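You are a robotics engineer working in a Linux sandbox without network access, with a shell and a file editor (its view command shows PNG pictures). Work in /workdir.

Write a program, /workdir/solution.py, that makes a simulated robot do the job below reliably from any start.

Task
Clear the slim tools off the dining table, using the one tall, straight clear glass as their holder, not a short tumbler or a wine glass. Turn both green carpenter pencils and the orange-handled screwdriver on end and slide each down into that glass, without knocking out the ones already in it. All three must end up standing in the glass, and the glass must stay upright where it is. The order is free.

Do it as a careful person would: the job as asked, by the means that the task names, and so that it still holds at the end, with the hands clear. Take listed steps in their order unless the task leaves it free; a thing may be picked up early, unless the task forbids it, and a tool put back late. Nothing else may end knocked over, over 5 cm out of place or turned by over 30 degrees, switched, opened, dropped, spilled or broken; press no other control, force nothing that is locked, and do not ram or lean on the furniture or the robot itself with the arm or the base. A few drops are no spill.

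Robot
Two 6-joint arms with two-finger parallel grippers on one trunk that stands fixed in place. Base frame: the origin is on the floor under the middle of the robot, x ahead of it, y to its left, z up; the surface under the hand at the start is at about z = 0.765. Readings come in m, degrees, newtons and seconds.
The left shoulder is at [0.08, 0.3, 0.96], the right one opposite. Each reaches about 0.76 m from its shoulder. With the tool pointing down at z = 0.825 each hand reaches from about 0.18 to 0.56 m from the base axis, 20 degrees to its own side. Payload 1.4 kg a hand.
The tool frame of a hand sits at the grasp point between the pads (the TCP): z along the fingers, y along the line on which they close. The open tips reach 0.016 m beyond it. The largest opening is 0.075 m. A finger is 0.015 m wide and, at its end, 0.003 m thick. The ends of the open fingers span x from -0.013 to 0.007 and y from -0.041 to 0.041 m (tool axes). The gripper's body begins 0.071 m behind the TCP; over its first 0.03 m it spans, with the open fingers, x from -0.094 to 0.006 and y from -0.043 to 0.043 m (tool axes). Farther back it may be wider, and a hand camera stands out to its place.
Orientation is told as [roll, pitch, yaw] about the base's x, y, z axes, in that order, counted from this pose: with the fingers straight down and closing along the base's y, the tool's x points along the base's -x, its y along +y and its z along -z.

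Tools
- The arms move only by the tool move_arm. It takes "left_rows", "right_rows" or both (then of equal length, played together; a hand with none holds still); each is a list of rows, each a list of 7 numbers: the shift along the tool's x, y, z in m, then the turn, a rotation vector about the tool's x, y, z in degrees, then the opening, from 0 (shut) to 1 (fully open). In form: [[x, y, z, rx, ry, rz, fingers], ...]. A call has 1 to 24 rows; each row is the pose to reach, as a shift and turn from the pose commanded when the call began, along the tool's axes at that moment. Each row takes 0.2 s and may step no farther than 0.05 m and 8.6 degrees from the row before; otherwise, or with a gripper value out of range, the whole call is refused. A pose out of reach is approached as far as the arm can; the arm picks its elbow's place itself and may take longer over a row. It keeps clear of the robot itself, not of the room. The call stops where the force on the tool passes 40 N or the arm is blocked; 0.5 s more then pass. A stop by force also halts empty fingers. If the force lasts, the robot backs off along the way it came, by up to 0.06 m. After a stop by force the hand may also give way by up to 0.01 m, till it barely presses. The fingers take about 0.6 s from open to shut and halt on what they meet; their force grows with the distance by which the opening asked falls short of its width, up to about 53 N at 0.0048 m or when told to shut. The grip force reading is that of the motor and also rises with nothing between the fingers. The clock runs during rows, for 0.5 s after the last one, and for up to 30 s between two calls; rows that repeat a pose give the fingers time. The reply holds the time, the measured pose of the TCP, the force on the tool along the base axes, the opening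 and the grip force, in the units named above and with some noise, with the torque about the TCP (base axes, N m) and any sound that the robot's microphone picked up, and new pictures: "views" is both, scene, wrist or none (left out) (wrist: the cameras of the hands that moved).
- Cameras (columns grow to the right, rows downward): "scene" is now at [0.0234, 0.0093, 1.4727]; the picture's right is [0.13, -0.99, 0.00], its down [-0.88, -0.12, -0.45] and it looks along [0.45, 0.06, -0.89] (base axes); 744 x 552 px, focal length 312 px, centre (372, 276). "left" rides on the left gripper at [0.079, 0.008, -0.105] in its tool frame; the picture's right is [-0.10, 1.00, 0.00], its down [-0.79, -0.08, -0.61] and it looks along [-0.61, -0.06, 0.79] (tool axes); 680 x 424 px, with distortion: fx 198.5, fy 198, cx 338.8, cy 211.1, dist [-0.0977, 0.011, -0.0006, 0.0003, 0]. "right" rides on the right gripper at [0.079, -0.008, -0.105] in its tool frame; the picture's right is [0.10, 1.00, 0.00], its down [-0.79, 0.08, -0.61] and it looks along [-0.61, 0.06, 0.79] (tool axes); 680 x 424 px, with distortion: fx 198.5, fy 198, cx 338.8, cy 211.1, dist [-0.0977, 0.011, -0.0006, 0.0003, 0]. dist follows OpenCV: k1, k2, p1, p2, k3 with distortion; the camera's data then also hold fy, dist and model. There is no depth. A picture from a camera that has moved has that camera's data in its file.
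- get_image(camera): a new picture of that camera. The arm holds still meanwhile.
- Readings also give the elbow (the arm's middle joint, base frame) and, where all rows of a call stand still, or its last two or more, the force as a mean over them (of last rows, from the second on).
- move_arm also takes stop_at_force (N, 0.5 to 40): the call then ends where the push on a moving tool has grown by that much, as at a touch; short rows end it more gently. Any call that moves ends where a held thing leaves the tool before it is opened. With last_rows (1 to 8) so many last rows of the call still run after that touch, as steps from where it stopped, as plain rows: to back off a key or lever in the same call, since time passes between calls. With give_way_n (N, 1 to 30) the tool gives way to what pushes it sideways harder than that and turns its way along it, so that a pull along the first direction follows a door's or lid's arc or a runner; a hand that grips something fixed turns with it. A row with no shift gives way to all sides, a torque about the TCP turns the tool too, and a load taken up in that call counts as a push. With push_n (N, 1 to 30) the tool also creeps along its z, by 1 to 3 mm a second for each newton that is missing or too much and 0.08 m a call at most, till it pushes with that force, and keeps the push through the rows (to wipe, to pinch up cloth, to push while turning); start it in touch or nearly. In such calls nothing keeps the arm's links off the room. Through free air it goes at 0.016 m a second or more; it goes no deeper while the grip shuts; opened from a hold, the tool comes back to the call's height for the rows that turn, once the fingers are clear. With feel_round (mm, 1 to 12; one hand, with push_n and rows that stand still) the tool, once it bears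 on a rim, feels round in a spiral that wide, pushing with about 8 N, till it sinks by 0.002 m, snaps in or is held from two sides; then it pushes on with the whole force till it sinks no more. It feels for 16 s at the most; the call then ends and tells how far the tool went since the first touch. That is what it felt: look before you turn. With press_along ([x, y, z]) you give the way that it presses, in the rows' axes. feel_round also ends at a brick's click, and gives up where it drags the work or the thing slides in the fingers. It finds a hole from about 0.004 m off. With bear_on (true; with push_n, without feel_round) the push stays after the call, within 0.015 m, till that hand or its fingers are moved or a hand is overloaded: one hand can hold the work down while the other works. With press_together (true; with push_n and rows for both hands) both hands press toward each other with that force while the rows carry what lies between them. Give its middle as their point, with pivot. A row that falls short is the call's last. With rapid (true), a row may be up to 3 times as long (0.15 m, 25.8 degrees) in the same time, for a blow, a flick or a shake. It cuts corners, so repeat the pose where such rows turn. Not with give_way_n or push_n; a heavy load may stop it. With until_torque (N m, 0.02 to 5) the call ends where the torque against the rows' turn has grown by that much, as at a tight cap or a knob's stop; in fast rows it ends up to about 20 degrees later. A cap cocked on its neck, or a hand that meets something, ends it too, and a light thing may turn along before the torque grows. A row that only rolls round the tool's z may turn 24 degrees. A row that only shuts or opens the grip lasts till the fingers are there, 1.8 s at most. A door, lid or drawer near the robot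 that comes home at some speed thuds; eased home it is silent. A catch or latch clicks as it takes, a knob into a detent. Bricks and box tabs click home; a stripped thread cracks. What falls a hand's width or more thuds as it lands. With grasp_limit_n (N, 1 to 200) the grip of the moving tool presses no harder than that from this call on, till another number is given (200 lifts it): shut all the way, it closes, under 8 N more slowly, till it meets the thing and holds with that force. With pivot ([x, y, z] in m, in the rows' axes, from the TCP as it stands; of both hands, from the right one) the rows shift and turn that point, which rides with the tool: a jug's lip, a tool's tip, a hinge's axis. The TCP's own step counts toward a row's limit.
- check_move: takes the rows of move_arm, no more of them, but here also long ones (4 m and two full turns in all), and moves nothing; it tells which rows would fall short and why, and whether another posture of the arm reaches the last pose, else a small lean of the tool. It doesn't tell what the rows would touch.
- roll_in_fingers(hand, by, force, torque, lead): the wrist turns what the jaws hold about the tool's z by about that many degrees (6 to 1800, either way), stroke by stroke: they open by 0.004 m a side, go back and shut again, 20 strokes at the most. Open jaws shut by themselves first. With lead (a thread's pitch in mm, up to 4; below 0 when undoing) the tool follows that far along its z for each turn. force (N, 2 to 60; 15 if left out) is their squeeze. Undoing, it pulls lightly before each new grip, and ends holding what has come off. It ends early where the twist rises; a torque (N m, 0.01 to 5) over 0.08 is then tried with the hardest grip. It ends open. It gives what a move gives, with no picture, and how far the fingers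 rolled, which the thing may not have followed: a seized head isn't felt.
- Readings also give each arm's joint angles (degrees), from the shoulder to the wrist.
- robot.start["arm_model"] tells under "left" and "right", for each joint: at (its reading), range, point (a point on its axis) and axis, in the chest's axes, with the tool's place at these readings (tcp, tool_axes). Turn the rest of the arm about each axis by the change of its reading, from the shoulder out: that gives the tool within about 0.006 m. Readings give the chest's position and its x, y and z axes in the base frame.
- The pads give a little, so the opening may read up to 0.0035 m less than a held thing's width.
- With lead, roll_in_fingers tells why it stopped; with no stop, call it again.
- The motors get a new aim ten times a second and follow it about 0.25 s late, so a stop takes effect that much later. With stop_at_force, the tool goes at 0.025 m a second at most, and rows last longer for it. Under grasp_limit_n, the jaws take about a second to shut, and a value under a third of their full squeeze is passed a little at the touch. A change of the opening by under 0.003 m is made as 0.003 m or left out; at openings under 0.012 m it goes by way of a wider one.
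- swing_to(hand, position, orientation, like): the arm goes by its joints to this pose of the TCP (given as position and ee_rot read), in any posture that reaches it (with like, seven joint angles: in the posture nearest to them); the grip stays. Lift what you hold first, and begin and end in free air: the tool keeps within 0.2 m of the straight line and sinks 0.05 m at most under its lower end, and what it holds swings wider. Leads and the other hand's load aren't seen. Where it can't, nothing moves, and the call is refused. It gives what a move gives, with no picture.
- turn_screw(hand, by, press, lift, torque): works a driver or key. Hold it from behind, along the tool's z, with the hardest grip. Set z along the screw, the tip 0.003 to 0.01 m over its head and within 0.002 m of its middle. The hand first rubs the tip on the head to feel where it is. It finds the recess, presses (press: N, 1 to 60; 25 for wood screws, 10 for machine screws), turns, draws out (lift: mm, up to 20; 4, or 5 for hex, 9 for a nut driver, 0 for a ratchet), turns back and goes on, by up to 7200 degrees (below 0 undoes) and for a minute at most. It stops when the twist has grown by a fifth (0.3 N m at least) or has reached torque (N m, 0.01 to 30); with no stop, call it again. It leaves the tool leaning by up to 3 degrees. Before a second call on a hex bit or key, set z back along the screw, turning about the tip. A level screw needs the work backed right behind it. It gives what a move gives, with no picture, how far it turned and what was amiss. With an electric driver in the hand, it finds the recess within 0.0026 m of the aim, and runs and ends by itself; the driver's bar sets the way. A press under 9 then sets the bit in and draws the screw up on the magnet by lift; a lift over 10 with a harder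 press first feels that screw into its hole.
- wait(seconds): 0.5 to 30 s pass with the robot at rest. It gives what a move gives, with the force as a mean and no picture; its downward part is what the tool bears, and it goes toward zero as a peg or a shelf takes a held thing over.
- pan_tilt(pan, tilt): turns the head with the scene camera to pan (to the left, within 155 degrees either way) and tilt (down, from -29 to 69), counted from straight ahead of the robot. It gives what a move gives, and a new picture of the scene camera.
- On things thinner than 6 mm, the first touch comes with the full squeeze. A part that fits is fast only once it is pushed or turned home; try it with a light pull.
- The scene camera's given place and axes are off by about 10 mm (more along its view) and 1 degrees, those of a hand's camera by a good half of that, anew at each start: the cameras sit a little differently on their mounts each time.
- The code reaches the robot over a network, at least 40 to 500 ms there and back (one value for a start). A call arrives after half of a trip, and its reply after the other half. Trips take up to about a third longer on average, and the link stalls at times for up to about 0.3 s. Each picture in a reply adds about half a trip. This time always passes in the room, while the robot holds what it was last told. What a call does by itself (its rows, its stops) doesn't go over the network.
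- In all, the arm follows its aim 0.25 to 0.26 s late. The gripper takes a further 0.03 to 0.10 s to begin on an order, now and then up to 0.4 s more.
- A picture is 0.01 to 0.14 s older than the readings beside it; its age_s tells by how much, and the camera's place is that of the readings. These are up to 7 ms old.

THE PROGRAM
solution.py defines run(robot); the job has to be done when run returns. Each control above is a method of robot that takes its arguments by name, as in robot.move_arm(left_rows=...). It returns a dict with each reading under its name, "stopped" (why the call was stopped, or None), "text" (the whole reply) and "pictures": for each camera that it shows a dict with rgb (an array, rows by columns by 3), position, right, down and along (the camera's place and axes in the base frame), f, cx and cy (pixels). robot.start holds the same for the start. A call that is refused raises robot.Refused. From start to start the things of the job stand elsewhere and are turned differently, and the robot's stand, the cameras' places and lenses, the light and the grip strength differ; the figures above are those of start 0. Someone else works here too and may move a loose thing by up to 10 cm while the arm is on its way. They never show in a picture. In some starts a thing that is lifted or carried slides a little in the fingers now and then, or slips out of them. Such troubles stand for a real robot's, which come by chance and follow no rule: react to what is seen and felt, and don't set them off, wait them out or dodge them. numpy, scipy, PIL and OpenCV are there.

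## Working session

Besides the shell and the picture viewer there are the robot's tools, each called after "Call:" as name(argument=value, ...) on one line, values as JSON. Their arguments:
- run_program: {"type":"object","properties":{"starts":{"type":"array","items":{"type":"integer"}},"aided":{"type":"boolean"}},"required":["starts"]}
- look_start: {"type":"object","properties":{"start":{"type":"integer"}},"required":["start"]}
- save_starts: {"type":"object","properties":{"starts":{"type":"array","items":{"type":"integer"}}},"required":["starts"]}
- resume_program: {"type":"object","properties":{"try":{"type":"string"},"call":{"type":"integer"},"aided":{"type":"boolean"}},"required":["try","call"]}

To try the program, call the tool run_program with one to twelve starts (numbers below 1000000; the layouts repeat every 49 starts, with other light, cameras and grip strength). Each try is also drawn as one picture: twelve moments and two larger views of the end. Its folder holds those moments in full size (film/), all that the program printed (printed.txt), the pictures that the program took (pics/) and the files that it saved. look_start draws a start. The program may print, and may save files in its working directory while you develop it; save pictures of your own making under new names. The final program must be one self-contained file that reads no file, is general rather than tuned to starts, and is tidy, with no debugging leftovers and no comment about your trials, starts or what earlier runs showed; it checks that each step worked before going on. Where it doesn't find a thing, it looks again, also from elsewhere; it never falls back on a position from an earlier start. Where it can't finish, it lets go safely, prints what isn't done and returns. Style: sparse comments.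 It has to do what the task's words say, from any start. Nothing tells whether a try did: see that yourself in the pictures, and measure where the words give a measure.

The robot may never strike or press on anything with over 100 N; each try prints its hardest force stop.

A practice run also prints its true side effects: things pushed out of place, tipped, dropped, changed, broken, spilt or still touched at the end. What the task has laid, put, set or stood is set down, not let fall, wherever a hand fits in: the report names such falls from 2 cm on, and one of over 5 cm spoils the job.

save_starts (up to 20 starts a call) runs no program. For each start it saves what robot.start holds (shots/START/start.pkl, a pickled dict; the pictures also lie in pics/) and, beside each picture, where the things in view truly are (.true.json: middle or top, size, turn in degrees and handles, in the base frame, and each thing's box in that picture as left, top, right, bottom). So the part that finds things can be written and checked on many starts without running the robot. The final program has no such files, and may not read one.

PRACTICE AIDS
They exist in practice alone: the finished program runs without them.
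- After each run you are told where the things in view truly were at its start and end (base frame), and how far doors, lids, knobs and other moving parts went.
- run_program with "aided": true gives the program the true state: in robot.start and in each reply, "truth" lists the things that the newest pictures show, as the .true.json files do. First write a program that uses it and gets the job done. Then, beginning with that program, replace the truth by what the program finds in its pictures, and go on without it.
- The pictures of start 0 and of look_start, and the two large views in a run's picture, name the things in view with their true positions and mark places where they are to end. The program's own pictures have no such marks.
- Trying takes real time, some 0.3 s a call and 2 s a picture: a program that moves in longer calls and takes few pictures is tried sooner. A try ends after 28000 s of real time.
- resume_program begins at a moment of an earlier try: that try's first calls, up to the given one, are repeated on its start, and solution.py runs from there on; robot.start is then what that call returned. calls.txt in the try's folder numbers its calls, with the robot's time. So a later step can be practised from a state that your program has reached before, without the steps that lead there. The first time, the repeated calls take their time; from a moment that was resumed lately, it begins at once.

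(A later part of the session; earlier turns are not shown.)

```bash
cd /workdir; ls runs/044_start971377 | head; cat runs/044_start971377/printed.txt; ls runs/044_start971377/pics | wc -l; head -60 runs/044_start971377/calls.txt
```

```text
calls.txt
film
film.png
pics
printed.txt
solution.py
Setback: the pencil is no longer where it was
Setback: the pencil is no longer where it was
Not done: 2 pencil and 1 screwdriver not in the glass
490
1 5.4 s move_arm
2 8.7 s move_arm
3 12.1 s move_arm
4 14.1 s pan_tilt
5 16.4 s pan_tilt
6 18.1 s pan_tilt
7 21.9 s move_arm
8 24.1 s pan_tilt
9 27.5 s move_arm
10 35.4 s move_arm
11 39.9 s move_arm
12 42.6 s wait
13 42.7 s get_image
14 51.6 s move_arm
15 54.2 s wait
16 54.4 s get_image
17 59.4 s move_arm
18 63.4 s move_arm
19 66.1 s wait
20 66.3 s get_image
21 72.7 s move_arm
22 72.8 s get_image
23 75.8 s wait
24 75.9 s get_image
25 83.8 s move_arm
26 86.5 s wait
27 86.6 s get_image
28 88.3 s move_arm
29 90.9 s wait
30 91.1 s get_image
31 91.4 s get_image
32 92.9 s move_arm
33 97.2 s move_arm
34 100.8 s move_arm
35 103.5 s pan_tilt
36 105.7 s pan_tilt
37 107.5 s pan_tilt
38 111.2 s move_arm
39 113.4 s pan_tilt
40 116.8 s move_arm
41 126.6 s move_arm
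42 126.7 s get_image
43 129.6 s wait
44 129.8 s get_image
45 136.3 s move_arm
46 138.9 s wait
47 139.1 s get_image
48 140.7 s move_arm
49 143.4 s wait
50 143.6 s get_image
51 145.8 s move_arm
52 147.1 s move_arm
53 148.6 s move_arm
54 150.4 s move_arm
55 154.3 s move_arm
56 157.6 s move_arm
57 160.2 s wait
58 161.9 s pan_tilt
59 162.2 s get_image
60 164.3 s move_arm
```

```bash
cd /workdir; cat src/p6*.py
```

```text
# Choice of grips

# at: the fingertips' place along the tool; side: +1 with the camera toward the tool's tip; angles in degrees:
# tilt of the fingers toward the camera's side, lean about the tool's axis, skew about the vertical.
Grip = namedtuple("Grip", "at side tilt lean skew cost")
Plan = namedtuple("Plan", "cost hand grip target")
NO_PLAN = Plan(np.inf, None, None, None)
HOVER, OVER_RIM, STAND_OFF = 0.06, 0.03, 0.06
PAD = np.array([0.0, 0.0, 0.008])
HEADINGS = np.radians(np.arange(-180, 180, 7.5))
HEAD = np.array([0.02, 0.0, 1.47])

STANDING_GRIPS = {
    "pencil": [Grip(0.018, 1, 28, 0, 0, 0), Grip(0.017, 1, 20, 0, 0, 0.4), Grip(0.014, 1, 10, 0, 0, 1),
               Grip(0.012, 1, 0, 0, 0, 1.6), Grip(0.113, -1, 28, 0, 0, 2), Grip(0.113, -1, 20, 0, 0, 2.6)],
    "screwdriver": [Grip(0.05, 1, tilt, lean, 0, (25 - tilt) / 30 + lean ** 2 / 40)
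                    for tilt, lean in product((25, 15, 5, -5), (0, 6, -6, 12, -12))],
}
TILTS = (20, 0, -20, -35, -45, -52)
MOVING_GRIPS = {
    kind: [Grip(at, side, tilt, lean, skew, abs(at - places[0]) / 0.04 + abs(tilt) / 60 + leans[lean] + abs(skew) / 15)
           for at, side, tilt, lean, skew in product(places, (1, -1), TILTS, leans, (0, 30, -30))]
    for kind, places, leans in (("pencil", (0.065, 0.012, 0.116), {0: 0, 8: 1.5, -8: 1.5}),
                                ("screwdriver", (0.055, 0.135, 0.18), {0: 0, 10: 1.5, -10: 1.5, 22: 4, -22: 4}))
}
# A flat grip on the shaft from the handle's side would set the camera down on the handle.
MOVING_GRIPS["screwdriver"] = [g for g in MOVING_GRIPS["screwdriver"] if g.at < 0.1 or g.side > 0 or g.tilt >= -35]


def jaw_gap(kind, grip):
    spare = 0.022 if kind == "pencil" else 0.028 - abs(grip.lean) * 0.0004
    return SHAPES[kind].width + spare + abs(grip.skew) * 0.0004


def grip_pose(kind, grip, butt, way, height=0.0):
    """Pose of the open hand with its lowest fingertip this high over the table."""
    tilt, lean, skew = np.radians([grip.tilt, grip.lean, grip.skew])
    local = turn(2, skew) @ turn(0, lean) @ hand_axes(grip.side * level(0.0), UP, tilt)
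    rise = np.abs(local[2]) @ (0.006, jaw_gap(kind, grip) / 2, 0.016)
    offset = local[:, 2] * (0.016, min(rise - SHAPES[kind].height, 0.016), 0)
    frame = turn(2, np.arctan2(way[..., 1], way[..., 0]))
    return (butt + grip.at * way) * (1, 1, 0) - frame @ offset + (TABLE + rise + height) * UP, frame @ local


class Hold:
    """Where a tool lies in the hand: butt and way in tool axes, from (slide, lift, shift, pivot, yaw)."""

    def __init__(self, kind, state):
        self.kind, self.state, self.shape = kind, state, SHAPES[kind]
        slide, lift, shift, pivot, yaw = np.moveaxis(state, -1, 0)
        self.way = vector(np.cos(pivot) * np.cos(yaw), np.sin(yaw), np.sin(pivot) * np.cos(yaw))
        self.butt = PAD + vector(-lift * np.sin(pivot), shift, lift * np.cos(pivot)) - slide[..., None] * self.way

    @classmethod
    def of(cls, kind, butt, way, place, axes):
        butt, way = (butt - place) @ axes - PAD, way @ axes
        pivot = np.arctan2(way[2], way[0])
        return cls(kind, np.array([-butt @ way, butt @ (-np.sin(pivot), 0, np.cos(pivot)), 0, pivot, 0]))

    @classmethod
    def after(cls, kind, grip):
        butt, way = (TABLE + SHAPES[kind].height) * UP, level(0.0)
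        return cls.of(kind, butt, way, *grip_pose(kind, grip._replace(skew=0), butt, way))

    def point(self, along):
        return self.butt + along * self.way

    def load(self):
        return [(*self.point(along), self.shape.width / 2) for along in np.linspace(0, self.shape.length, 7)]

    def foot(self):
        """The end farther from the fingers, and the way to it."""
        if self.state[0] < self.shape.length / 2:
            return self.point(self.shape.length), self.way
        return self.butt, -self.way

    def grip(self, taken):
        """What has become of the grip that was taken."""
        tilt = (np.degrees(self.state[3]) + 90) % 180 - 90
        return taken._replace(at=self.state[0], tilt=np.clip(tilt, -45, 45), skew=0)

    def upright(self, place, heading, down=-UP):
        """Pose of the hand that has the tool on end, its foot at place."""
        def frame(first, second):
            second = unit(second - dot(second, first)[..., None] * first)
            return np.stack(np.broadcast_arrays(first, second, np.cross(first, second)), -1)

        foot, way = self.foot()
        axes = frame(down, level(heading + np.pi / 2)) @ frame(way, np.array([0.0, 1, 0])).T
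        return place - apply(axes, foot), axes


def finger_edges(widths):
    """Points on the edges of both fingers, in tool axes."""
    outline = np.array([(0.006, -0.07), (0.006, 0.016), (-0.006, 0.016), (-0.042, -0.02), (-0.062, -0.04)])
    x, z = np.vstack([np.linspace(a, b, 20) for a, b in zip(outline, outline[1:])]).T
    thickness = 0.003 + 0.3 * (0.016 - z)
    return np.vstack([vector(x, side * (width / 2 + share * thickness), z)
                      for width in widths for side in (1, -1) for share in (0, 0.5, 1)])


def lowest_foot(hold, spot, heading, down=-UP):
    """How low the tool's foot can go at this spot from the glass's axis before the fingers near the rim."""
    place, axes = hold.upright(spot * (1, 1, 0), heading, down)
    edges = finger_edges([hold.shape.width, hold.shape.width + 0.009])
    points = place[..., None, :] + edges @ np.swapaxes(axes, -1, -2)
    from_wall = np.abs(np.linalg.norm(points[..., :2], axis=-1) - RIM_RADIUS)
    return np.where(from_wall < 0.004, RIM + 0.003 - points[..., 2], 0).max(-1)


def reach_cost(slack):
    return crowding(slack, 0.25, 0.03)


class Planner:
    def __init__(self, belief, room):
        self.belief, self.room = belief, room
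        self.failed = Counter()

    def gripping(self, hand, kind, grip, butt, way, skip):
        """Cost of gripping tools that lie so, and the joint angles over them."""
        low, slack = self.belief.solve(hand, *grip_pose(kind, grip, butt, way))
        high, more = self.belief.solve(hand, *grip_pose(kind, grip, butt, way, HOVER))
        cost = 1.5 * reach_cost(np.minimum(slack, more + 0.03))
        able = np.isfinite(cost)
        if able.any():
            things, table = self.room.gaps(hand, np.array([low[able], high[able]]), jaw_gap(kind, grip), skip=skip)
            centres, radii = balls(hand, low[able], jaw_gap(kind, grip))
            plate = np.linalg.norm(centres - np.clip(centres, PLATE_LOW, PLATE_HIGH), axis=-1) - radii - 0.012
            table += 0.015 + np.clip(-self.room.lookup(self.room.inland, centres) - radii - 0.01, 0, 0.02)
            gap = np.minimum.reduce([things.min((0, 2)), table[..., :LINK_COUNT].min((0, 2)), plate.min(-1)])
            cost[able] += 4 * crowding(gap, 0.03, 0.004)
        return cost, high

    def way_out(self, hand, place, axes, hold):
        """The level shift after which a tool that was just gripped can rise past the robot's plate."""
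        shifts = np.concatenate([length * level(HEADINGS[::2]) for length in np.arange(0, 0.16, 0.015)])
        ends = place + shifts[:, None] + np.array(hold.load())[:, :3] @ axes.T
        free = self.room.lookup(self.room.fixed[0][0], ends).min(1) > 0.015
        if free[0]:
            return shifts[0]
        cost = np.where(free, 10 * np.linalg.norm(shifts, axis=1), np.inf)
        for share, rise in ((0.5, 0.015), (1, 0.015), (1, HOVER + 0.015)):
            q, slack = self.belief.solve(hand, place + share * shifts + rise * UP, axes)
            cost += reach_cost(slack) + crowding(self.room.gaps(hand, q, hold.shape.width)[0].min(1), 0.03, 0.002)
        return shifts[cost.argmin()]

    def standing(self, hand, hold, headings=HEADINGS):
        """Cost of standing a held tool in the glass from each heading, and the joint angles over the rim."""
        glass, back = self.room.glass, STAND_OFF * level(headings)
        foot = max(lowest_foot(hold, 0.006 * level(0.0), 0.0), GLASS_FLOOR)
        feet = [glass - back + (RIM + OVER_RIM) * UP] + [glass + 0 * back + z * UP for z in (RIM + OVER_RIM, foot)]
        q, slack = self.belief.solve(hand, *hold.upright(np.array(feet), headings))
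        things, table = self.room.gaps(hand, q, hold.shape.width, skip=["glass"])
        cost = 1.5 * reach_cost(slack.min(0)) + 6 * crowding(slack.min(0), 0.12, 0.03)
        cost += 4 * crowding(np.minimum(things, table).min((0, 2)), 0.05, 0.01)
        centres, radii = balls(hand, q[1], hold.shape.width)
        for z in (RIM, RIM + 0.08):
            in_sight = (to_segment(centres, HEAD, glass + z * UP) - radii).min(-1)
            cost += 0.7 * np.clip(1 - in_sight / 0.04, 0, 1.5)
        return cost + 60 * max(foot - GLASS_FLOOR - 0.01, 0), q[0]

    def entry(self, hand, hold, heading, contents, tried):
        """Foot and top of the line on which a held tool slides in, clear of the wall and of the contents."""
        spots = np.vstack([0 * UP] + [radius * level(heading + HEADINGS[::4]) for radius in (0.005, 0.01, 0.017)])
        feet, tops = np.moveaxis(list(product(spots + GLASS_FLOOR * UP, spots + RIM * UP)), 1, 0)
        share, down = np.linspace(0, 1, 12), unit(feet - tops)
        lines = feet[:, None] + share[:, None] * (tops - feet)[:, None]
        radii = np.where(share > 0.7, hold.shape.width / 2, 0.005)
        wall = (BORE_RADIUS - np.linalg.norm(lines[..., :2], axis=-1) - radii + 0.006 * (1 - share)).min(1)
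        cost = 1.7 * crowding(wall, 0.013, 0.001) + 2 * np.arccos(-down[:, 2])
        if hold.kind == "pencil":
            # Let go with a lean, it falls against the wall and leaves the middle free.
            lean = np.hypot(down @ level(heading) / 0.1, down @ level(heading + np.pi / 2) / 0.15)
            cost += 1.5 * np.clip(1 - lean, 0, None)
            cost += sum(0.25 * (1 + unit(down * (1, 1, 0)) @ unit(top * (1, 1, 0))) for _, top in contents)
        for pencil in contents:
            gap = (to_segment(lines, *pencil) - 0.005 - radii).min(1)
            cost += 2 * np.square(np.clip(1 - gap / 0.008, 0, None))
        for top in tried:
            cost += 1.5 * (np.linalg.norm(tops - top, axis=1) < 0.007)
        cost += 100 * np.maximum(lowest_foot(hold, feet, heading, down) - GLASS_FLOOR, 0)
        for places in (feet, tops + OVER_RIM * UP):
            slack = self.belief.solve(hand, *hold.upright(self.room.glass + places, heading, down))[1]
            cost += 2 * np.square(np.clip(1 - slack / 0.1, 0, None))
        trace("   entry", (feet[cost.argmin(), :2] * 1000).round(0), (tops[cost.argmin(), :2] * 1000).round(0), cost.min())
        return feet[cost.argmin()], tops[cost.argmin()]

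    def direct(self, kind, butts, ways, skip):
        """For tools that lie so: hand, grip and the cost of taking each straight to the glass."""
        for hand in SIDE:
            for grip in STANDING_GRIPS[kind]:
                standing, over_rim = self.standing(hand, Hold.after(kind, grip))
                if np.isfinite(standing).any():
                    cost, high = self.gripping(hand, kind, grip, butts, ways, skip)
                    travel = 0.3 * np.abs(high[:, None] - over_rim).max(-1)
                    yield hand, grip, grip.cost + cost + (standing + travel).min(1)

    def plan(self, tool, butt, way, prefer=NO_PLAN):
        """The best way to go on with a tool: to the glass, or first to a better place on the table."""
        kind, skip = tool.kind, [tool.name]

        def rank(plan):
            change = 0.5 * (plan.hand != prefer.hand) + 0.5 * (plan.grip != prefer.grip)
            return plan.cost + change + self.failed[plan.hand, plan.grip]

        plans = [Plan(cost[0], hand, grip, None) for hand, grip, cost in self.direct(kind, butt[None], way[None], skip)]
        if min(map(rank, plans + [NO_PLAN])) > 5.5:
            places = self.better_places(kind, butt + 0.06 * way, skip)
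            takes = [(hand, grip, *self.gripping(hand, kind, grip, butt[None], way[None], skip))
                     for hand in SIDE for grip in MOVING_GRIPS[kind]]
            for hand, grip, first, high in sorted(takes, key=lambda take: take[1].cost + take[2][0])[:16]:
                cost, target = self.laying(hand, kind, Hold.after(kind, grip).grip(grip), high, places, skip)
                plans.append(Plan(2 + grip.cost + first[0] + cost, hand, grip, target))
        return min([NO_PLAN] + plans, key=rank)

    def better_places(self, kind, near, skip=()):
        """Butts and ways at which a tool would lie on bare table, and the cost of going on from there."""
        shape = SHAPES[kind]
        x, y, heading = np.meshgrid(np.arange(0.2, 0.65, 0.04), np.arange(-0.52, 0.53, 0.04), HEADINGS[::3])
        ways = level(heading.ravel())
        butts = vector(x.ravel(), y.ravel(), TABLE + shape.height) - ways * shape.length / 2
        points = butts[:, None] + np.linspace(0, shape.length, 6)[:, None] * ways[:, None]
        space = np.minimum(self.room.lookup(self.room.free, points), self.room.from_things(points, skip)).min(1)
        roomy = space >= min(0.055, np.sort(space)[-100])
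        butts, ways = butts[roomy], ways[roomy]
        later = np.min([cost for _, _, cost in self.direct(kind, butts, ways, skip)] + [np.full(len(ways), 20)], 0)
        later = later + 3 * np.linalg.norm(butts + 0.06 * ways - near, axis=1)
        good = np.argsort(later)[:400]
        return butts[good], ways[good], later[good]

    def laying(self, hand, kind, grip, start, places, skip=()):
        """Cost of laying a tool down at the best of these places, and its butt and way there."""
        butts, ways, later = places
        cost, there = self.gripping(hand, kind, grip, butts, ways, skip)
        cost += later + 0.3 * np.abs(there - start).max(-1)
        return cost.min(), (butts[cost.argmin()], ways[cost.argmin()])

    def viewpoint(self, hand, start, target, distance):
        """Joint angles at which the hand's camera looks down on target, and their cost."""
        heading, tilt, lean = np.random.default_rng(0).uniform((-np.pi, -0.7, -0.6), (np.pi, 0.8, 0.6), (5000, 3)).T
        axes = hand_axes(level(heading), UP, tilt) @ turn(0, lean)
        gaze = axes @ GAZE
        q, slack = self.belief.solve(hand, target - distance * gaze - axes @ CAMERA, axes)
        q, gaze, slack = q[slack > 0.05], gaze[slack > 0.05], slack[slack > 0.05]
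        if not len(q):
            return None, np.inf
        things, table = self.room.gaps(hand, q, WIDEST)
        cost = (4 * np.arccos(-gaze[:, 2]) + 0.5 * reach_cost(slack) + 0.15 * np.abs(q - start).max(-1)
                + 2 * crowding(np.minimum(things, table).min(-1), 0.06, 0.025))
        return q[cost.argmin()], cost.min()
```

```bash
cd /workdir; cat src/p7*.py
```

```text
# The job

class Tool:
    """A tool on the table. Its state in the belief is the middle of its marks and its heading."""

    def __init__(self, kind, name):
        self.kind, self.name, self.shape = kind, name, SHAPES[kind]
        self.sure, self.tries, self.missed = 0.0, 0, False

    def line(self, state):
        """Butt and way."""
        x, y, heading = np.moveaxis(state[self.name], -1, 0)
        return vector(x, y, TABLE + self.shape.height) - np.mean(self.shape.marks) * level(heading), level(heading)

    def marks(self, state):
        butt, way = self.line(state)
        return [butt + along * way for along in self.shape.marks]

    def ends(self, state):
        butt, way = self.line(state)
        return butt, butt + self.shape.length * way


Carried = namedtuple("Carried", "arm kind plan tried")
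NOISE = {"pencil": (0.0006, 0.0012), "screwdriver": (0.0012, 0.003)}
HELD_NOISE = {"pencil": (0.0006, 0.0015), "screwdriver": (0.0012, 0.004)}
PLAY = {"pencil": (0.007, 0.002, 0.0005, 0.2, 0.015), "screwdriver": (0.007, 0.003, 0.0015, 0.2, 0.06)}
EMPTY = 0.0015


class Job:
    def __init__(self, robot):
        self.robot = robot
        self.arms = {hand: Arm(robot, hand) for hand in SIDE}
        self.belief = Belief(robot.start)
        self.room = Room(self.belief)
        self.planner = Planner(self.belief, self.room)
        self.first_views = [View(robot.start, hand, self.arms) for hand in SIDE]
        self.tools, self.names = [], 0
        self.stowed = dict.fromkeys(SHAPES, 0)
        self.contents, self.recount = [], 0
        self.views, self.rims = [], []
        self.calibrated = set()
        self.pan = 0.0
        self.carried, self.setbacks = None, 0

    # Looking

    def picture(self, camera, pan=None):
        if camera in SIDE:
            self.arms[camera].settle()
        if pan is None:
            reply = self.robot.get_image(camera=camera)
        else:
            self.pan, reply = pan, self.robot.pan_tilt(pan=float(pan), tilt=62.0)
        trace_note(reply)
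        return self.belief.correct(View(reply, camera, self.arms))

    def head_picture(self, point):
        pan = np.clip(np.degrees(np.arctan2(point[1], point[0])), -80, 80)
        return self.picture("scene", pan if abs(pan - self.pan) > 25 else None)

    def notice(self, view):
        """Takes in a picture; returns the names of the things that it shows."""
        if view.camera in SIDE and view.width[view.camera] > 0.07:
            self.see_fingers(view)
        seen = {"glass"} if self.room.glass is not None and self.see_glass(view) else set()
        for kind in SHAPES:
            seen |= self.see_lying(self.belief.correct(view), kind)
        self.belief.correct(view)
        self.refresh()
        trace_belief(self, view.camera, seen)
        return seen

    def refresh(self):
        self.room.rods = {tool.name: (*tool.ends(self.belief), tool.shape.width / 2 - 0.007) for tool in self.tools}
        if self.room.glass is not None:
            self.room.glass = vector(*self.belief["glass"], 0)

    def see_fingers(self, view):
        hand = view.camera
        for side in (1, -1):
            def tip(state):
                place, axes = self.belief.tool_pose(hand, view.q[hand], state)
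                return place + axes @ (0.005, side * (view.width[hand] / 2 + 0.0015), 0.017)
            pixel = find_fingertip(view, self.belief.correct(view).project(tip(self.belief)))
            if pixel is not None:
                self.belief.update(self.belief.point_misfit(view, pixel, tip, 1.5), 12)

    def see_glass(self, view, least=0.35):
        rim = vector(*self.belief["glass"], RIM)
        if unit(self.belief.correct(view).eye - rim)[2] < 0.35:
            return False
        rims = [(score, at) for score, at in find_rims(view, rim - 0.125, rim + 0.125, least) if view.shows(at)]

        def misfit(at):
            noise = np.hypot(0.6, 0.001 * view.focal[0] / np.linalg.norm(at - view.eye))
            return self.belief.point_misfit(view, view.project(at), lambda s: vector(*s["glass"].T, RIM), noise)

        for score, at in rims:
            trace("   rim", view.camera, score, ((at - rim) * 1000).round(1), self.belief.update(misfit(at), 0))
            if score > 0.5 * rims[0][0] and self.belief.update(misfit(at), 20) < 20:
                return True
        # Only the head is far enough to tell a shifted glass from other rings by its size.
        if view.camera == "scene" and view.shows(rim) and not hidden(view, rim):
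            for score, at in rims:
                if score > 0.6 and self.room.lookup(self.room.prisms[1][0], at) > 0:
                    trace("   GLASS MOVED")
                    self.belief.reset("glass", at[:2], 0.1)
                    self.belief.update(misfit(at))
                    return True
        return False

    def see_lying(self, view, kind):
        sightings = [s for s in find_lying(view, kind) if self.may_lie(view, s)]
        tools = [tool for tool in self.tools if tool.kind == kind]

        def match(tool, sighting, gate):
            marks = tool.marks(self.belief)
            if to_segment(sighting.marks.mean(0), *marks) > 0.09:
                return np.inf
            agree = np.sign((sighting.marks[1] - sighting.marks[0]) @ (marks[1] - marks[0]) + 1e-12)
            order = slice(None, None, int(agree))
            surprise = self.belief.update(self.belief.rod_misfit(
                view, view.project(sighting.marks)[order], sighting.clear[order], tool.marks, NOISE[kind]), gate)
            if surprise < gate:
                tool.sure += agree * sighting.sure * 0.3 / np.linalg.norm(marks[0] - view.eye)
                if tool.sure < 0:
                    tool.sure *= -1
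                    self.belief[tool.name][2] += np.pi
            return surprise + 4 * np.sum(~sighting.clear)

        seen, used = set(), set()
        pairs = [(match(tool, s, 0), i, j) for i, tool in enumerate(tools) for j, s in enumerate(sightings)]
        for first, i, j in sorted(pairs):
            tool, sighting = tools[i], sightings[j]
            if tool.name in seen or j in used or first > 100:
                continue
            if is_whole(sighting) and match(tool, sighting, 0) > 25:
                # Either the tool was nudged, or the arm sags otherwise in this posture.
                self.belief.loosen(tool.name, [0.01, 0.01, 0.05])
                if view.camera in SIDE:
                    self.belief.loosen(view.camera + " offset", 0.015)
            if match(tool, sighting, 25) < 25:
                seen.add(tool.name)
                used.add(j)
        trace("   lying", kind, [(s.marks.mean(0)[:2].round(3), is_whole(s), round(float(s.sure), 1)) for s in sightings], [(round(float(p), 1), i, j) for p, i, j in pairs if p < np.inf])
        for j, sighting in enumerate(sightings):
            middle, way = sighting.marks.mean(0), sighting.marks[1] - sighting.marks[0]
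            if j in used or not (is_whole(sighting) or sighting.cut):
                continue
            unseen = sorted((t for t in tools if t.name not in seen),
                            key=lambda t: np.linalg.norm(self.belief[t.name][:2] - middle[:2]))
            moved = unseen and np.linalg.norm(self.belief[unseen[0].name][:2] - middle[:2]) < 0.14
            if moved and (len(tools) + self.stowed[kind] >= SHAPES[kind].count or self.in_view(view, unseen[0])):
                tool = unseen[0]
                tool.sure = min(tool.sure, 0.5)
                way = np.copysign(1, way @ tool.line(self.belief)[1]) * way
            elif len(tools) < SHAPES[kind].count:
                self.names += 1
                tool = Tool(kind, f"{kind} {self.names}")
                tools.append(tool)
                self.tools.append(tool)
            else:
                continue
            trace("   PLACED", tool.name, middle)
            self.belief.reset(tool.name, [*middle[:2], np.arctan2(way[1], way[0])], [0.1, 0.1, 0.5])
            match(tool, sighting, np.inf)
            seen.add(tool.name)
        if kind == "screwdriver" and view.camera in SIDE and not seen:
            seen = {tool.name for tool in tools if self.see_end_on(view, tool)}
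        return seen

    def see_end_on(self, view, tool):
        """Close by and end on, no more than the front cap and the dark handle may show."""
        first, last = tool.marks(self.belief)
        handle = view.sample(view.grey, np.linspace(first, (first + last) / 2, 8) + 0.006 * UP)
        return handle.min() < 0.42 and self.see_cap(view, lambda state: tool.marks(state)[1])

    def see_cap(self, view, model):
        """Takes in an orange cap that shows near the point model(state)."""
        at = model(self.belief)
        noise = 0.0035 * view.focal[0] / np.linalg.norm(at - view.eye)
        caps = find_caps(Plane(view, at, unit(at - view.eye)))
        misfits = [self.belief.point_misfit(view, view.project(cap.mean(0)), model, noise) for cap in caps]
        trace("   cap", view.camera, [round(self.belief.update(m, 0), 1) for m in misfits])
        return any(self.belief.update(misfit, 12) < 12 for misfit in misfits)

    def may_lie(self, view, sighting):
        room, marks = self.room, sighting.marks
        if room.lookup(room.inland, marks).min() < -0.06:
            return False
        in_glass = any(self.stowed.values()) and behind_glass(view, marks, room.glass, room.glass_top).all()
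        (bottles, top), sight = room.prisms[0], np.linspace(marks, view.eye, 40)
        on_bottle = np.any((room.lookup(bottles, sight) < 0.01) & (sight[..., 2] < top), 0).all()
        return not in_glass and not on_bottle

    def in_view(self, view, tool):
        marks = np.array(tool.marks(self.belief))
        return view.shows(marks).all() and not hidden(view, marks).any()

    def survey(self):
        """With the arms out of the way, maps the table and finds the tools that lie on it."""
        for arm in self.arms.values():
            self.park(arm)
        views = self.views = [self.picture("scene", pan) for pan in (40, -40, 0)]
        self.room.scan(views)
        if not self.room.prisms:
            self.room.furnish(views[-1], [], [])
        for arm in self.arms.values():
            self.look_aside(arm)
        if self.room.glass_top > RIM:
            self.stowed["screwdriver"] = int(any(shows_handle(view, self.room.glass) for view in views))
            self.room.glass_top = self.room.glass_top if self.stowed["screwdriver"] else RIM
        seen = set().union(*(self.notice(view) for view in views[::-1]))
        self.tools = [tool for tool in self.tools
                      if tool.name in seen or not (tool.missed or any(self.in_view(view, tool) for view in views))]
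        self.stowed["pencil"] = min(self.stowed["pencil"], SHAPES["pencil"].count - len(self.lying("pencil")))
        while self.first_views:
            self.notice(self.first_views.pop())
        self.map_room()
        if "glass" not in seen and not self.stowed["screwdriver"]:
            self.find_glass()

    def look_aside(self, arm):
        """Where the table goes on beside the robot, looks behind the parked arm."""
        beside = vector(0.1, 0.5 * SIDE[arm.hand], TABLE)
        if min(-self.room.lookup(self.room.inland, beside), self.room.lookup(self.room.prisms[0][0], beside)) < 0.07:
            arm.follow([BOWED])
            self.views.insert(0, self.picture("scene", 85 * SIDE[arm.hand]))
            arm.follow([PARKED])
            self.room.scan(self.views)
            self.room.furnish(self.views[-1], [], [])

    def map_room(self):
        views = [self.belief.correct(view) for view in self.views]
        self.room.scan(views)
        self.rims = []
        for score, at in find_rims(views[-1], (0.1, -0.8), (1.0, 0.8)):
            if self.room.lookup(self.room.inland, at) > -0.05 and not hidden(views[-1], at, 0):
                self.rims.append((score, at))
        others = [at for score, at in self.rims if score > 0.4]
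        if self.room.glass is not None:
            others = [at for at in others if np.linalg.norm((at - self.room.glass)[:2]) > 0.06]
        self.room.furnish(views[-1], [tool.ends(self.belief) for tool in self.tools], others)
        self.refresh()
        trace_room(self)

    def find_glass(self):
        """The glass is a lone rim near the robot that has the right size from above, too."""
        def rank(rim):
            neighbours = sum(np.linalg.norm(at - rim[1]) < 0.14 for _, at in self.rims) - 1
            return 0.2 * min(neighbours, 2) + np.linalg.norm(rim[1][:2]) - 0.6 * rim[0]

        pixels = [self.views[-1].project(at) for _, at in sorted(self.rims, key=rank)[:4]]
        for pixel in pixels:
            at = Plane(self.belief.correct(self.views[-1]), RIM * UP, UP).points(pixel)
            self.belief.reset("glass", at[:2], 0.1)
            self.room.glass = at * (1, 1, 0)
            self.see_glass(self.views[-1], 0.25)
            self.map_room()
            try:
                view = self.look_down(None, vector(*self.belief["glass"], RIM), 0.22)
            except Trouble:
                continue
            self.notice(view)
            rim = vector(*self.belief["glass"], RIM)
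            if find_rims(view, rim - 0.015, rim + 0.015, 0.45):
                self.map_room()
                return
        self.room.glass = None
        raise Trouble("the tall glass was not found")

    def look_down(self, hand, target, distance):
        """A picture of target from above, by this hand or by the one that gets there best."""
        options = {h: self.planner.viewpoint(h, self.arms[h].q, target, distance) for h in ([hand] if hand else SIDE)}
        hand = min(options, key=lambda h: options[h][1])
        if not np.isfinite(options[hand][1]):
            raise Trouble("no place to look from")
        self.travel(self.arms[hand], options[hand][0], WIDEST)
        return self.picture(hand)

    def calibrate(self, hand, point):
        """Two looks from above teach where this hand and its camera truly are."""
        if hand not in self.calibrated:
            self.calibrated.add(hand)
            for target, distance in ((point, 0.36), (vector(*self.belief["glass"], RIM), 0.24)):
                try:
                    self.notice(self.look_down(hand, target, distance))
                except Trouble:
                    trace("   no look")
                    continue
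            self.map_room()

    def look_into_glass(self, most):
        view = self.look_down(None, vector(*self.belief["glass"], RIM), 0.22)
        if "glass" in self.notice(view):
            self.contents = find_standing(view, self.room.glass, min(most, SHAPES["pencil"].count))
            self.stowed["pencil"] = max(len(self.contents), self.stowed["pencil"])

    def look_for_handle(self):
        """To the head, a screwdriver that fell behind the glass may seem to stand in it."""
        self.stowed["screwdriver"] = 1
        view = self.look_down(None, vector(*self.belief["glass"], self.room.glass_top), 0.22)
< truncated lines 305-409 >
...VER))[0]
            if self.pose(arm)[0][2] > RIM + 0.1:
                path = self.room.route(arm.hand, arm.q, goal, WIDEST)
                high = np.nonzero(forward(arm.hand, path)[0][:, 2] > RIM + 0.09)[0]
                self.travel(arm, path[min(high.max(initial=0) + 1, len(path) - 1)], WIDEST)
                self.notice(self.head_picture(tool.marks(self.belief)[0]))
                self.notice(self.picture(arm.hand))
                continue
            self.travel(arm, goal, jaw_gap(tool.kind, plan.grip))
            if not self.see_tool(tool, arm):
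                self.planner.failed[plan.hand, plan.grip] += 0.7
                raise Trouble(f"the {tool.kind} is no longer where it was")
            place, axes = grip_pose(tool.kind, plan.grip, *tool.line(self.belief), HOVER)
            cost = self.planner.gripping(arm.hand, tool.kind, plan.grip,
                                         *(v[None] for v in tool.line(self.belief)), [tool.name])[0][0]
            here, here_axes = self.pose(arm)
            if np.isfinite(cost) and np.linalg.norm(place - here) < 0.02 and axes[:, 0] @ here_axes[:, 0] > 0.97:
                return plan
        raise Trouble(f"the hand did not get over the {tool.kind}")

    def pick(self, tool, plan):
        arm, kind = self.arms[plan.hand], tool.kind
        self.planner.failed[plan.hand, plan.grip] += 0.7
        for _ in range(4):
            self.glide(arm, *grip_pose(kind, plan.grip, *tool.line(self.belief), 0.018))
            seen = self.see_tool(tool, arm)
            place, axes = grip_pose(kind, plan.grip, *tool.line(self.belief))
            off = np.linalg.norm((place - self.pose(arm)[0])[:2])
            if not seen or off > 0.02:
                raise Trouble(f"the {kind} is no longer where it was")
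            if off < 0.004:
                break
        self.touch_table(arm, place, axes)
        self.belief.reset("hold", Hold.of(kind, *tool.line(self.belief), *self.pose(arm)).state,
                          [0.003, 0.002, 0.001, 0.04, 0.015])
        self.carried, self.setbacks = Carried(arm, kind, plan, []), 0
        self.tools.remove(tool)
        self.refresh()
        arm.grip(0)
        trace_hold(self)
        self.check_grip()
        self.draw_out()
        self.withdraw(arm, HOVER * UP)
        self.check_grip()

    def draw_out(self):
        """Draws the held tool out from under the robot's plate, if it lies there."""
        arm = self.carried.arm
        place, axes = self.pose(arm)
        shift = self.planner.way_out(arm.hand, place, axes, self.hold())
        if shift.any():
            self.glide(arm, place + 0.015 * UP)
            self.glide(arm, place + 0.015 * UP + shift)

    def held_sightings(self, view):
        """A measurement for each thing in the picture that may be the held tool."""
        kind, shape = self.carried.kind, SHAPES[self.carried.kind]
        alongs = np.array(shape.marks if kind == "pencil" else (shape.marks[1], shape.length))

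        def marks(state):
            return [self.held_point(along, state) for along in alongs]

        def mistakable(points):
                return on_rim(view, points, self.room.glass)
            return behind_glass(view, points, self.room.glass) & (self.stowed[kind] > 0)

        a, b = marks(self.belief)
        way, sight = unit(b - a), a - self.belief.correct(view).eye
        plane = Plane(view, a, unit(sight - (sight @ way) * way), mistakable)
        for sighting in find_pencils(plane) if kind == "pencil" else find_blades(plane, way):
            if kind == "pencil":
                astray = to_segment(sighting.marks.mean(0), a, b)
            else:
                astray = np.linalg.norm(sighting.marks[0] - a)
            if astray < 0.05:
                order = slice(None, None, 1 if (sighting.marks[1] - sighting.marks[0]) @ way > 0 else -1)
                ends = sighting.marks[order]
                clear = sighting.clear[order] & ~hidden(view, ends, 0) & ~mistakable(ends)
                clear[0] |= kind == "screwdriver"
                clear &= np.abs(alongs - self.hold().state[0]) > 0.025
                trace("   held", view.camera, clear, ((ends - [a, b]) * 1000).round(0).tolist())
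                yield self.belief.rod_misfit(view, view.project(ends), clear, marks, HELD_NOISE[kind])

    def see_held(self, views):
        """Measures how the tool lies in the hand, first by its line, then by its marks; returns if it was seen."""
        def take(misfit, part, gate=14):
            return self.belief.update(lambda state: misfit(state)[:, part], gate)

        line, marks, taken = slice(0, 2), slice(2, None), []
        for options in [list(self.held_sightings(view)) for view in views]:
            best = min(options, key=lambda misfit: take(misfit, line, 0), default=None)
            trace("    fit line", [round(take(m, line, 0), 1) for m in options])
            if best and take(best, line) < 14:
                taken.append(best)
        for misfit in taken:
            trace("    fit marks", round(take(misfit, marks, 0), 1))
            take(misfit, marks)
        if self.carried.kind == "screwdriver" and not taken:
            # It may have swung in the fingers; the cap tells where to seek the shaft next time.
            cap = SHAPES["screwdriver"].marks[1]
            for view in views:
                self.see_cap(self.belief.correct(view), lambda state: self.held_point(cap, state))
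        trace_hold(self)
        return bool(taken)

    def look_at_work(self, play):
        """Looks at the glass and at the held tool, which may have slid by play; returns if each was seen."""
        self.carried.arm.settle()
        self.check_grip()
        views = [self.head_picture(self.room.glass), self.picture(self.carried.arm.hand)]
        glass = any([self.see_glass(view) for view in views])
        self.refresh()
        sigma = np.array(PLAY[self.carried.kind])
        self.belief.loosen("hold", play * sigma)
        # Shift and yaw stay small between the pads.
        self.belief.update(lambda state: (state["hold"] / sigma)[:, 2::2] / 2)
        held = self.see_held(views)
        trace_belief(self, "both", (glass, held))
        return glass, held

    def lay_down(self):
        """Sets the held tool down on bare table, where it can be taken well."""
        arm, kind, plan, _ = self.carried
        target, grip = plan.target, self.hold().grip(plan.grip)
        if target is None or self.setbacks:
            places = self.planner.better_places(kind, self.pose(arm)[0])
            cost, target = self.planner.laying(arm.hand, kind, grip, arm.q, places)
            if not np.isfinite(cost):
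                raise Trouble(f"there is no place to lay the {kind} down")
        over_target = self.belief.solve(arm.hand, *grip_pose(kind, grip, *target, HOVER))[0]
        self.travel(arm, over_target, load=self.hold().load())
        self.look_at_work(1)
        grip = self.hold().grip(grip)
        self.glide(arm, *grip_pose(kind, grip, *target, 0.015))
        self.check_grip()
        self.touch_table(arm, *grip_pose(kind, grip, *target))
        self.let_go(jaw_gap(kind, grip))
        self.withdraw(arm, HOVER * UP)

    def let_go(self, opening):
        arm, self.carried = self.carried.arm, None
        if not self.setbacks:
            self.planner.failed.clear()
        arm.grip(opening)

    def bring_to_glass(self):
        """Turns the held tool on end beside the glass's mouth; returns the hand's heading."""
        arm, kind = self.carried[:2]
        blind, seen = np.zeros(len(HEADINGS)), False
        for _ in range(6):
            cost, q = self.planner.standing(arm.hand, self.hold())
            cost += blind + 0.3 * np.abs(q - arm.q).max(-1)
            best = cost.argmin()
            trace("   heading", np.degrees(HEADINGS[best]), cost[best])
            if not np.isfinite(cost[best]):
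                raise Trouble(f"the {kind} cannot be brought to the glass as it is held")
            shift = np.linalg.norm(forward(arm.hand, q[best])[0] - forward(arm.hand, arm.q)[0])
            if seen and shift < 0.03 and self.foot()[2] > RIM + 0.015:
                return HEADINGS[best]
            self.travel(arm, q[best], load=self.hold().load())
            seen = all(self.look_at_work(1))
            blind += 2 * (not seen) * (np.cos(HEADINGS - HEADINGS[best]) > 0.85)
        raise Trouble(f"the {kind} or the glass is not in sight")

    def stand_in_glass(self):
        """Slides the held tool down into the glass along its own length and leaves it there."""
        arm, kind, _, tried = self.carried
        heading = self.bring_to_glass()
        foot, top = self.planner.entry(arm.hand, self.hold(), heading, self.contents, tried)
        down = unit(foot - top)

        def on_line(height):
            return self.room.glass + foot + down * (height - foot[2]) / down[2]

        def go(height):
            return self.glide(arm, *self.hold().upright(on_line(height), heading, down), 0.5)[2]

        def check():
            lost = not self.look_at_work(0.3)[1] and self.foot()[2] > RIM
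            if lost or np.linalg.norm(self.foot() - on_line(self.foot()[2])) > 0.02:
                raise Trouble(f"the {kind} is not in line with the glass")

        go(RIM + OVER_RIM)
        check()
        height = RIM + 0.014
        go(height)
        tried.append(top)
        while height > (bottom := max(lowest_foot(self.hold(), foot, heading, down), GLASS_FLOOR - 0.008)) + 0.001:
            before, height, droop = height, max(height - 0.012, bottom), arm.droop
            lag = go(height)
            trace("   down", height, lag * 1000)
            if lag > 0.0045 and height > GLASS_FLOOR + 0.004:
                lag = go(height)
                trace("   down again", height, lag * 1000)
            trace_hold(self)
            self.check_grip()
            if lag > 0.0045:
                arm.droop = droop
                self.glide(arm, *self.pose(arm), in_air=False)
                break
            if height < RIM - 0.045 <= before:
                check()
        trace("   RELEASE at", (self.foot()[2] - GLASS_FLOOR) * 1000)
        if self.foot()[2] > max(bottom, GLASS_FLOOR) + (0.012 if len(tried) < 3 else 0.03):
            if kind == "screwdriver" and self.contents and self.foot()[2] < RIM - 0.08:
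                # The handle rests on a pencil: rocking it tips that pencil toward the wall.
                nearest = min((end for _, end in self.contents), key=lambda end: np.linalg.norm(end - top))
                rocked = unit(down - 0.13 * unit(nearest - top + 1e-6))
                self.glide(arm, *self.hold().upright(self.foot() - 0.003 * UP, heading, rocked), 0.4, in_air=False)
                self.withdraw(arm, 0.015 * UP)
            go(RIM + OVER_RIM)
            raise Trouble(f"the {kind} did not slide down")
        self.left_at_glass()
        self.stowed[kind] += 1
        self.let_go(arm.width + 0.011)
        self.withdraw(arm, (0.03 if kind == "pencil" else 0.01) * UP)
            arm.grip(WIDEST)
        self.withdraw(arm, 0.04 * UP - 0.07 * level(heading))

    def left_at_glass(self):
        """Notes that the carried tool may now stand in the glass."""
        if self.carried.kind == "pencil":
            self.recount = self.stowed["pencil"] + 1
        else:
            self.room.glass_top = GLASS_FLOOR + SHAPES["screwdriver"].length

    def back_off(self):
        """After a setback, finds out if the tool is still held and lifts the hands clear."""
        self.setbacks += 1
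        if self.carried:
            self.carried.arm.grip(0)
            if self.carried.arm.width < EMPTY:
                lifted = self.pose(self.carried.arm)[0][2] > TABLE + 0.1
                if lifted and np.linalg.norm((self.foot() - self.room.glass)[:2]) < 0.08:
                    self.left_at_glass()
                self.let_go(0.025)
        for arm in self.arms.values():
            lowest = self.foot() if self.carried and arm is self.carried.arm else self.pose(arm)[0]
            on_end = self.pose(arm)[0][2] - lowest[2] > 0.08
            at_glass = self.room.glass is not None and np.linalg.norm((lowest - self.room.glass)[:2]) < 0.06
            rise = (self.room.glass_top + OVER_RIM if on_end or at_glass else TABLE + HOVER) - lowest[2]
            if rise > 0.01:
                self.withdraw(arm, rise * UP)

    # The whole

    def unfold(self):
        for arm in self.arms.values():
            raised = arm.q + np.radians([0, -15, 0, 5, 0, 0])
            arm.follow([raised, np.r_[raised[0], PARKED[1:]], PARKED])

    def next_tool(self):
        """Pencils go first, for the screwdriver's handle would be in the fingers' way."""
        for kind, shape in SHAPES.items():
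            if not self.stowed["screwdriver"]:
                if self.stowed[kind] < shape.count and not self.lying(kind):
                    self.search(kind)
                tools = [tool for tool in self.lying(kind) if tool.tries < 5]
                if tools:
                    return min(tools, key=lambda tool: tool.tries + np.linalg.norm(self.belief[tool.name][:2]))
        return None

    def step(self):
        """Does what is due next; returns True when nothing is."""
        if self.carried:
            if self.carried.plan.target or self.setbacks >= 3:
                self.lay_down()
            else:
                self.stand_in_glass()
            return False
        most, self.recount = self.recount, 0
        if most:
            self.look_into_glass(most)
        if self.room.glass_top > RIM and not self.stowed["screwdriver"]:
            self.look_for_handle()
        self.survey()
        tool = self.next_tool()
        if tool:
            tool.tries += 1
            self.pick(tool, self.approach(tool))
        return tool is None

    def attempt(self, action):
        try:
            return action()
        except (Trouble, self.robot.Refused) as trouble:
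            print("Setback:", trouble)
            trace("SETBACK", trouble)
            if action != self.back_off:
                self.attempt(self.back_off)
            return False

    def work(self):
        self.attempt(self.unfold)
        for _ in range(45):
            if self.attempt(self.step) or self.setbacks > 12:
                break
        for _ in range(3):
            if self.carried:
                self.attempt(self.lay_down)
        for arm in self.arms.values():
            self.attempt(lambda: self.park(arm))
        undone = [f"{shape.count - self.stowed[kind]} {kind}" for kind, shape in SHAPES.items()
                  if self.stowed[kind] < shape.count]
        print("Not done: " + " and ".join(undone) + " not in the glass" if undone else "All three stand in the glass.")


def run(robot):
    trace_note(robot.start)
    Job(robot).work()
```

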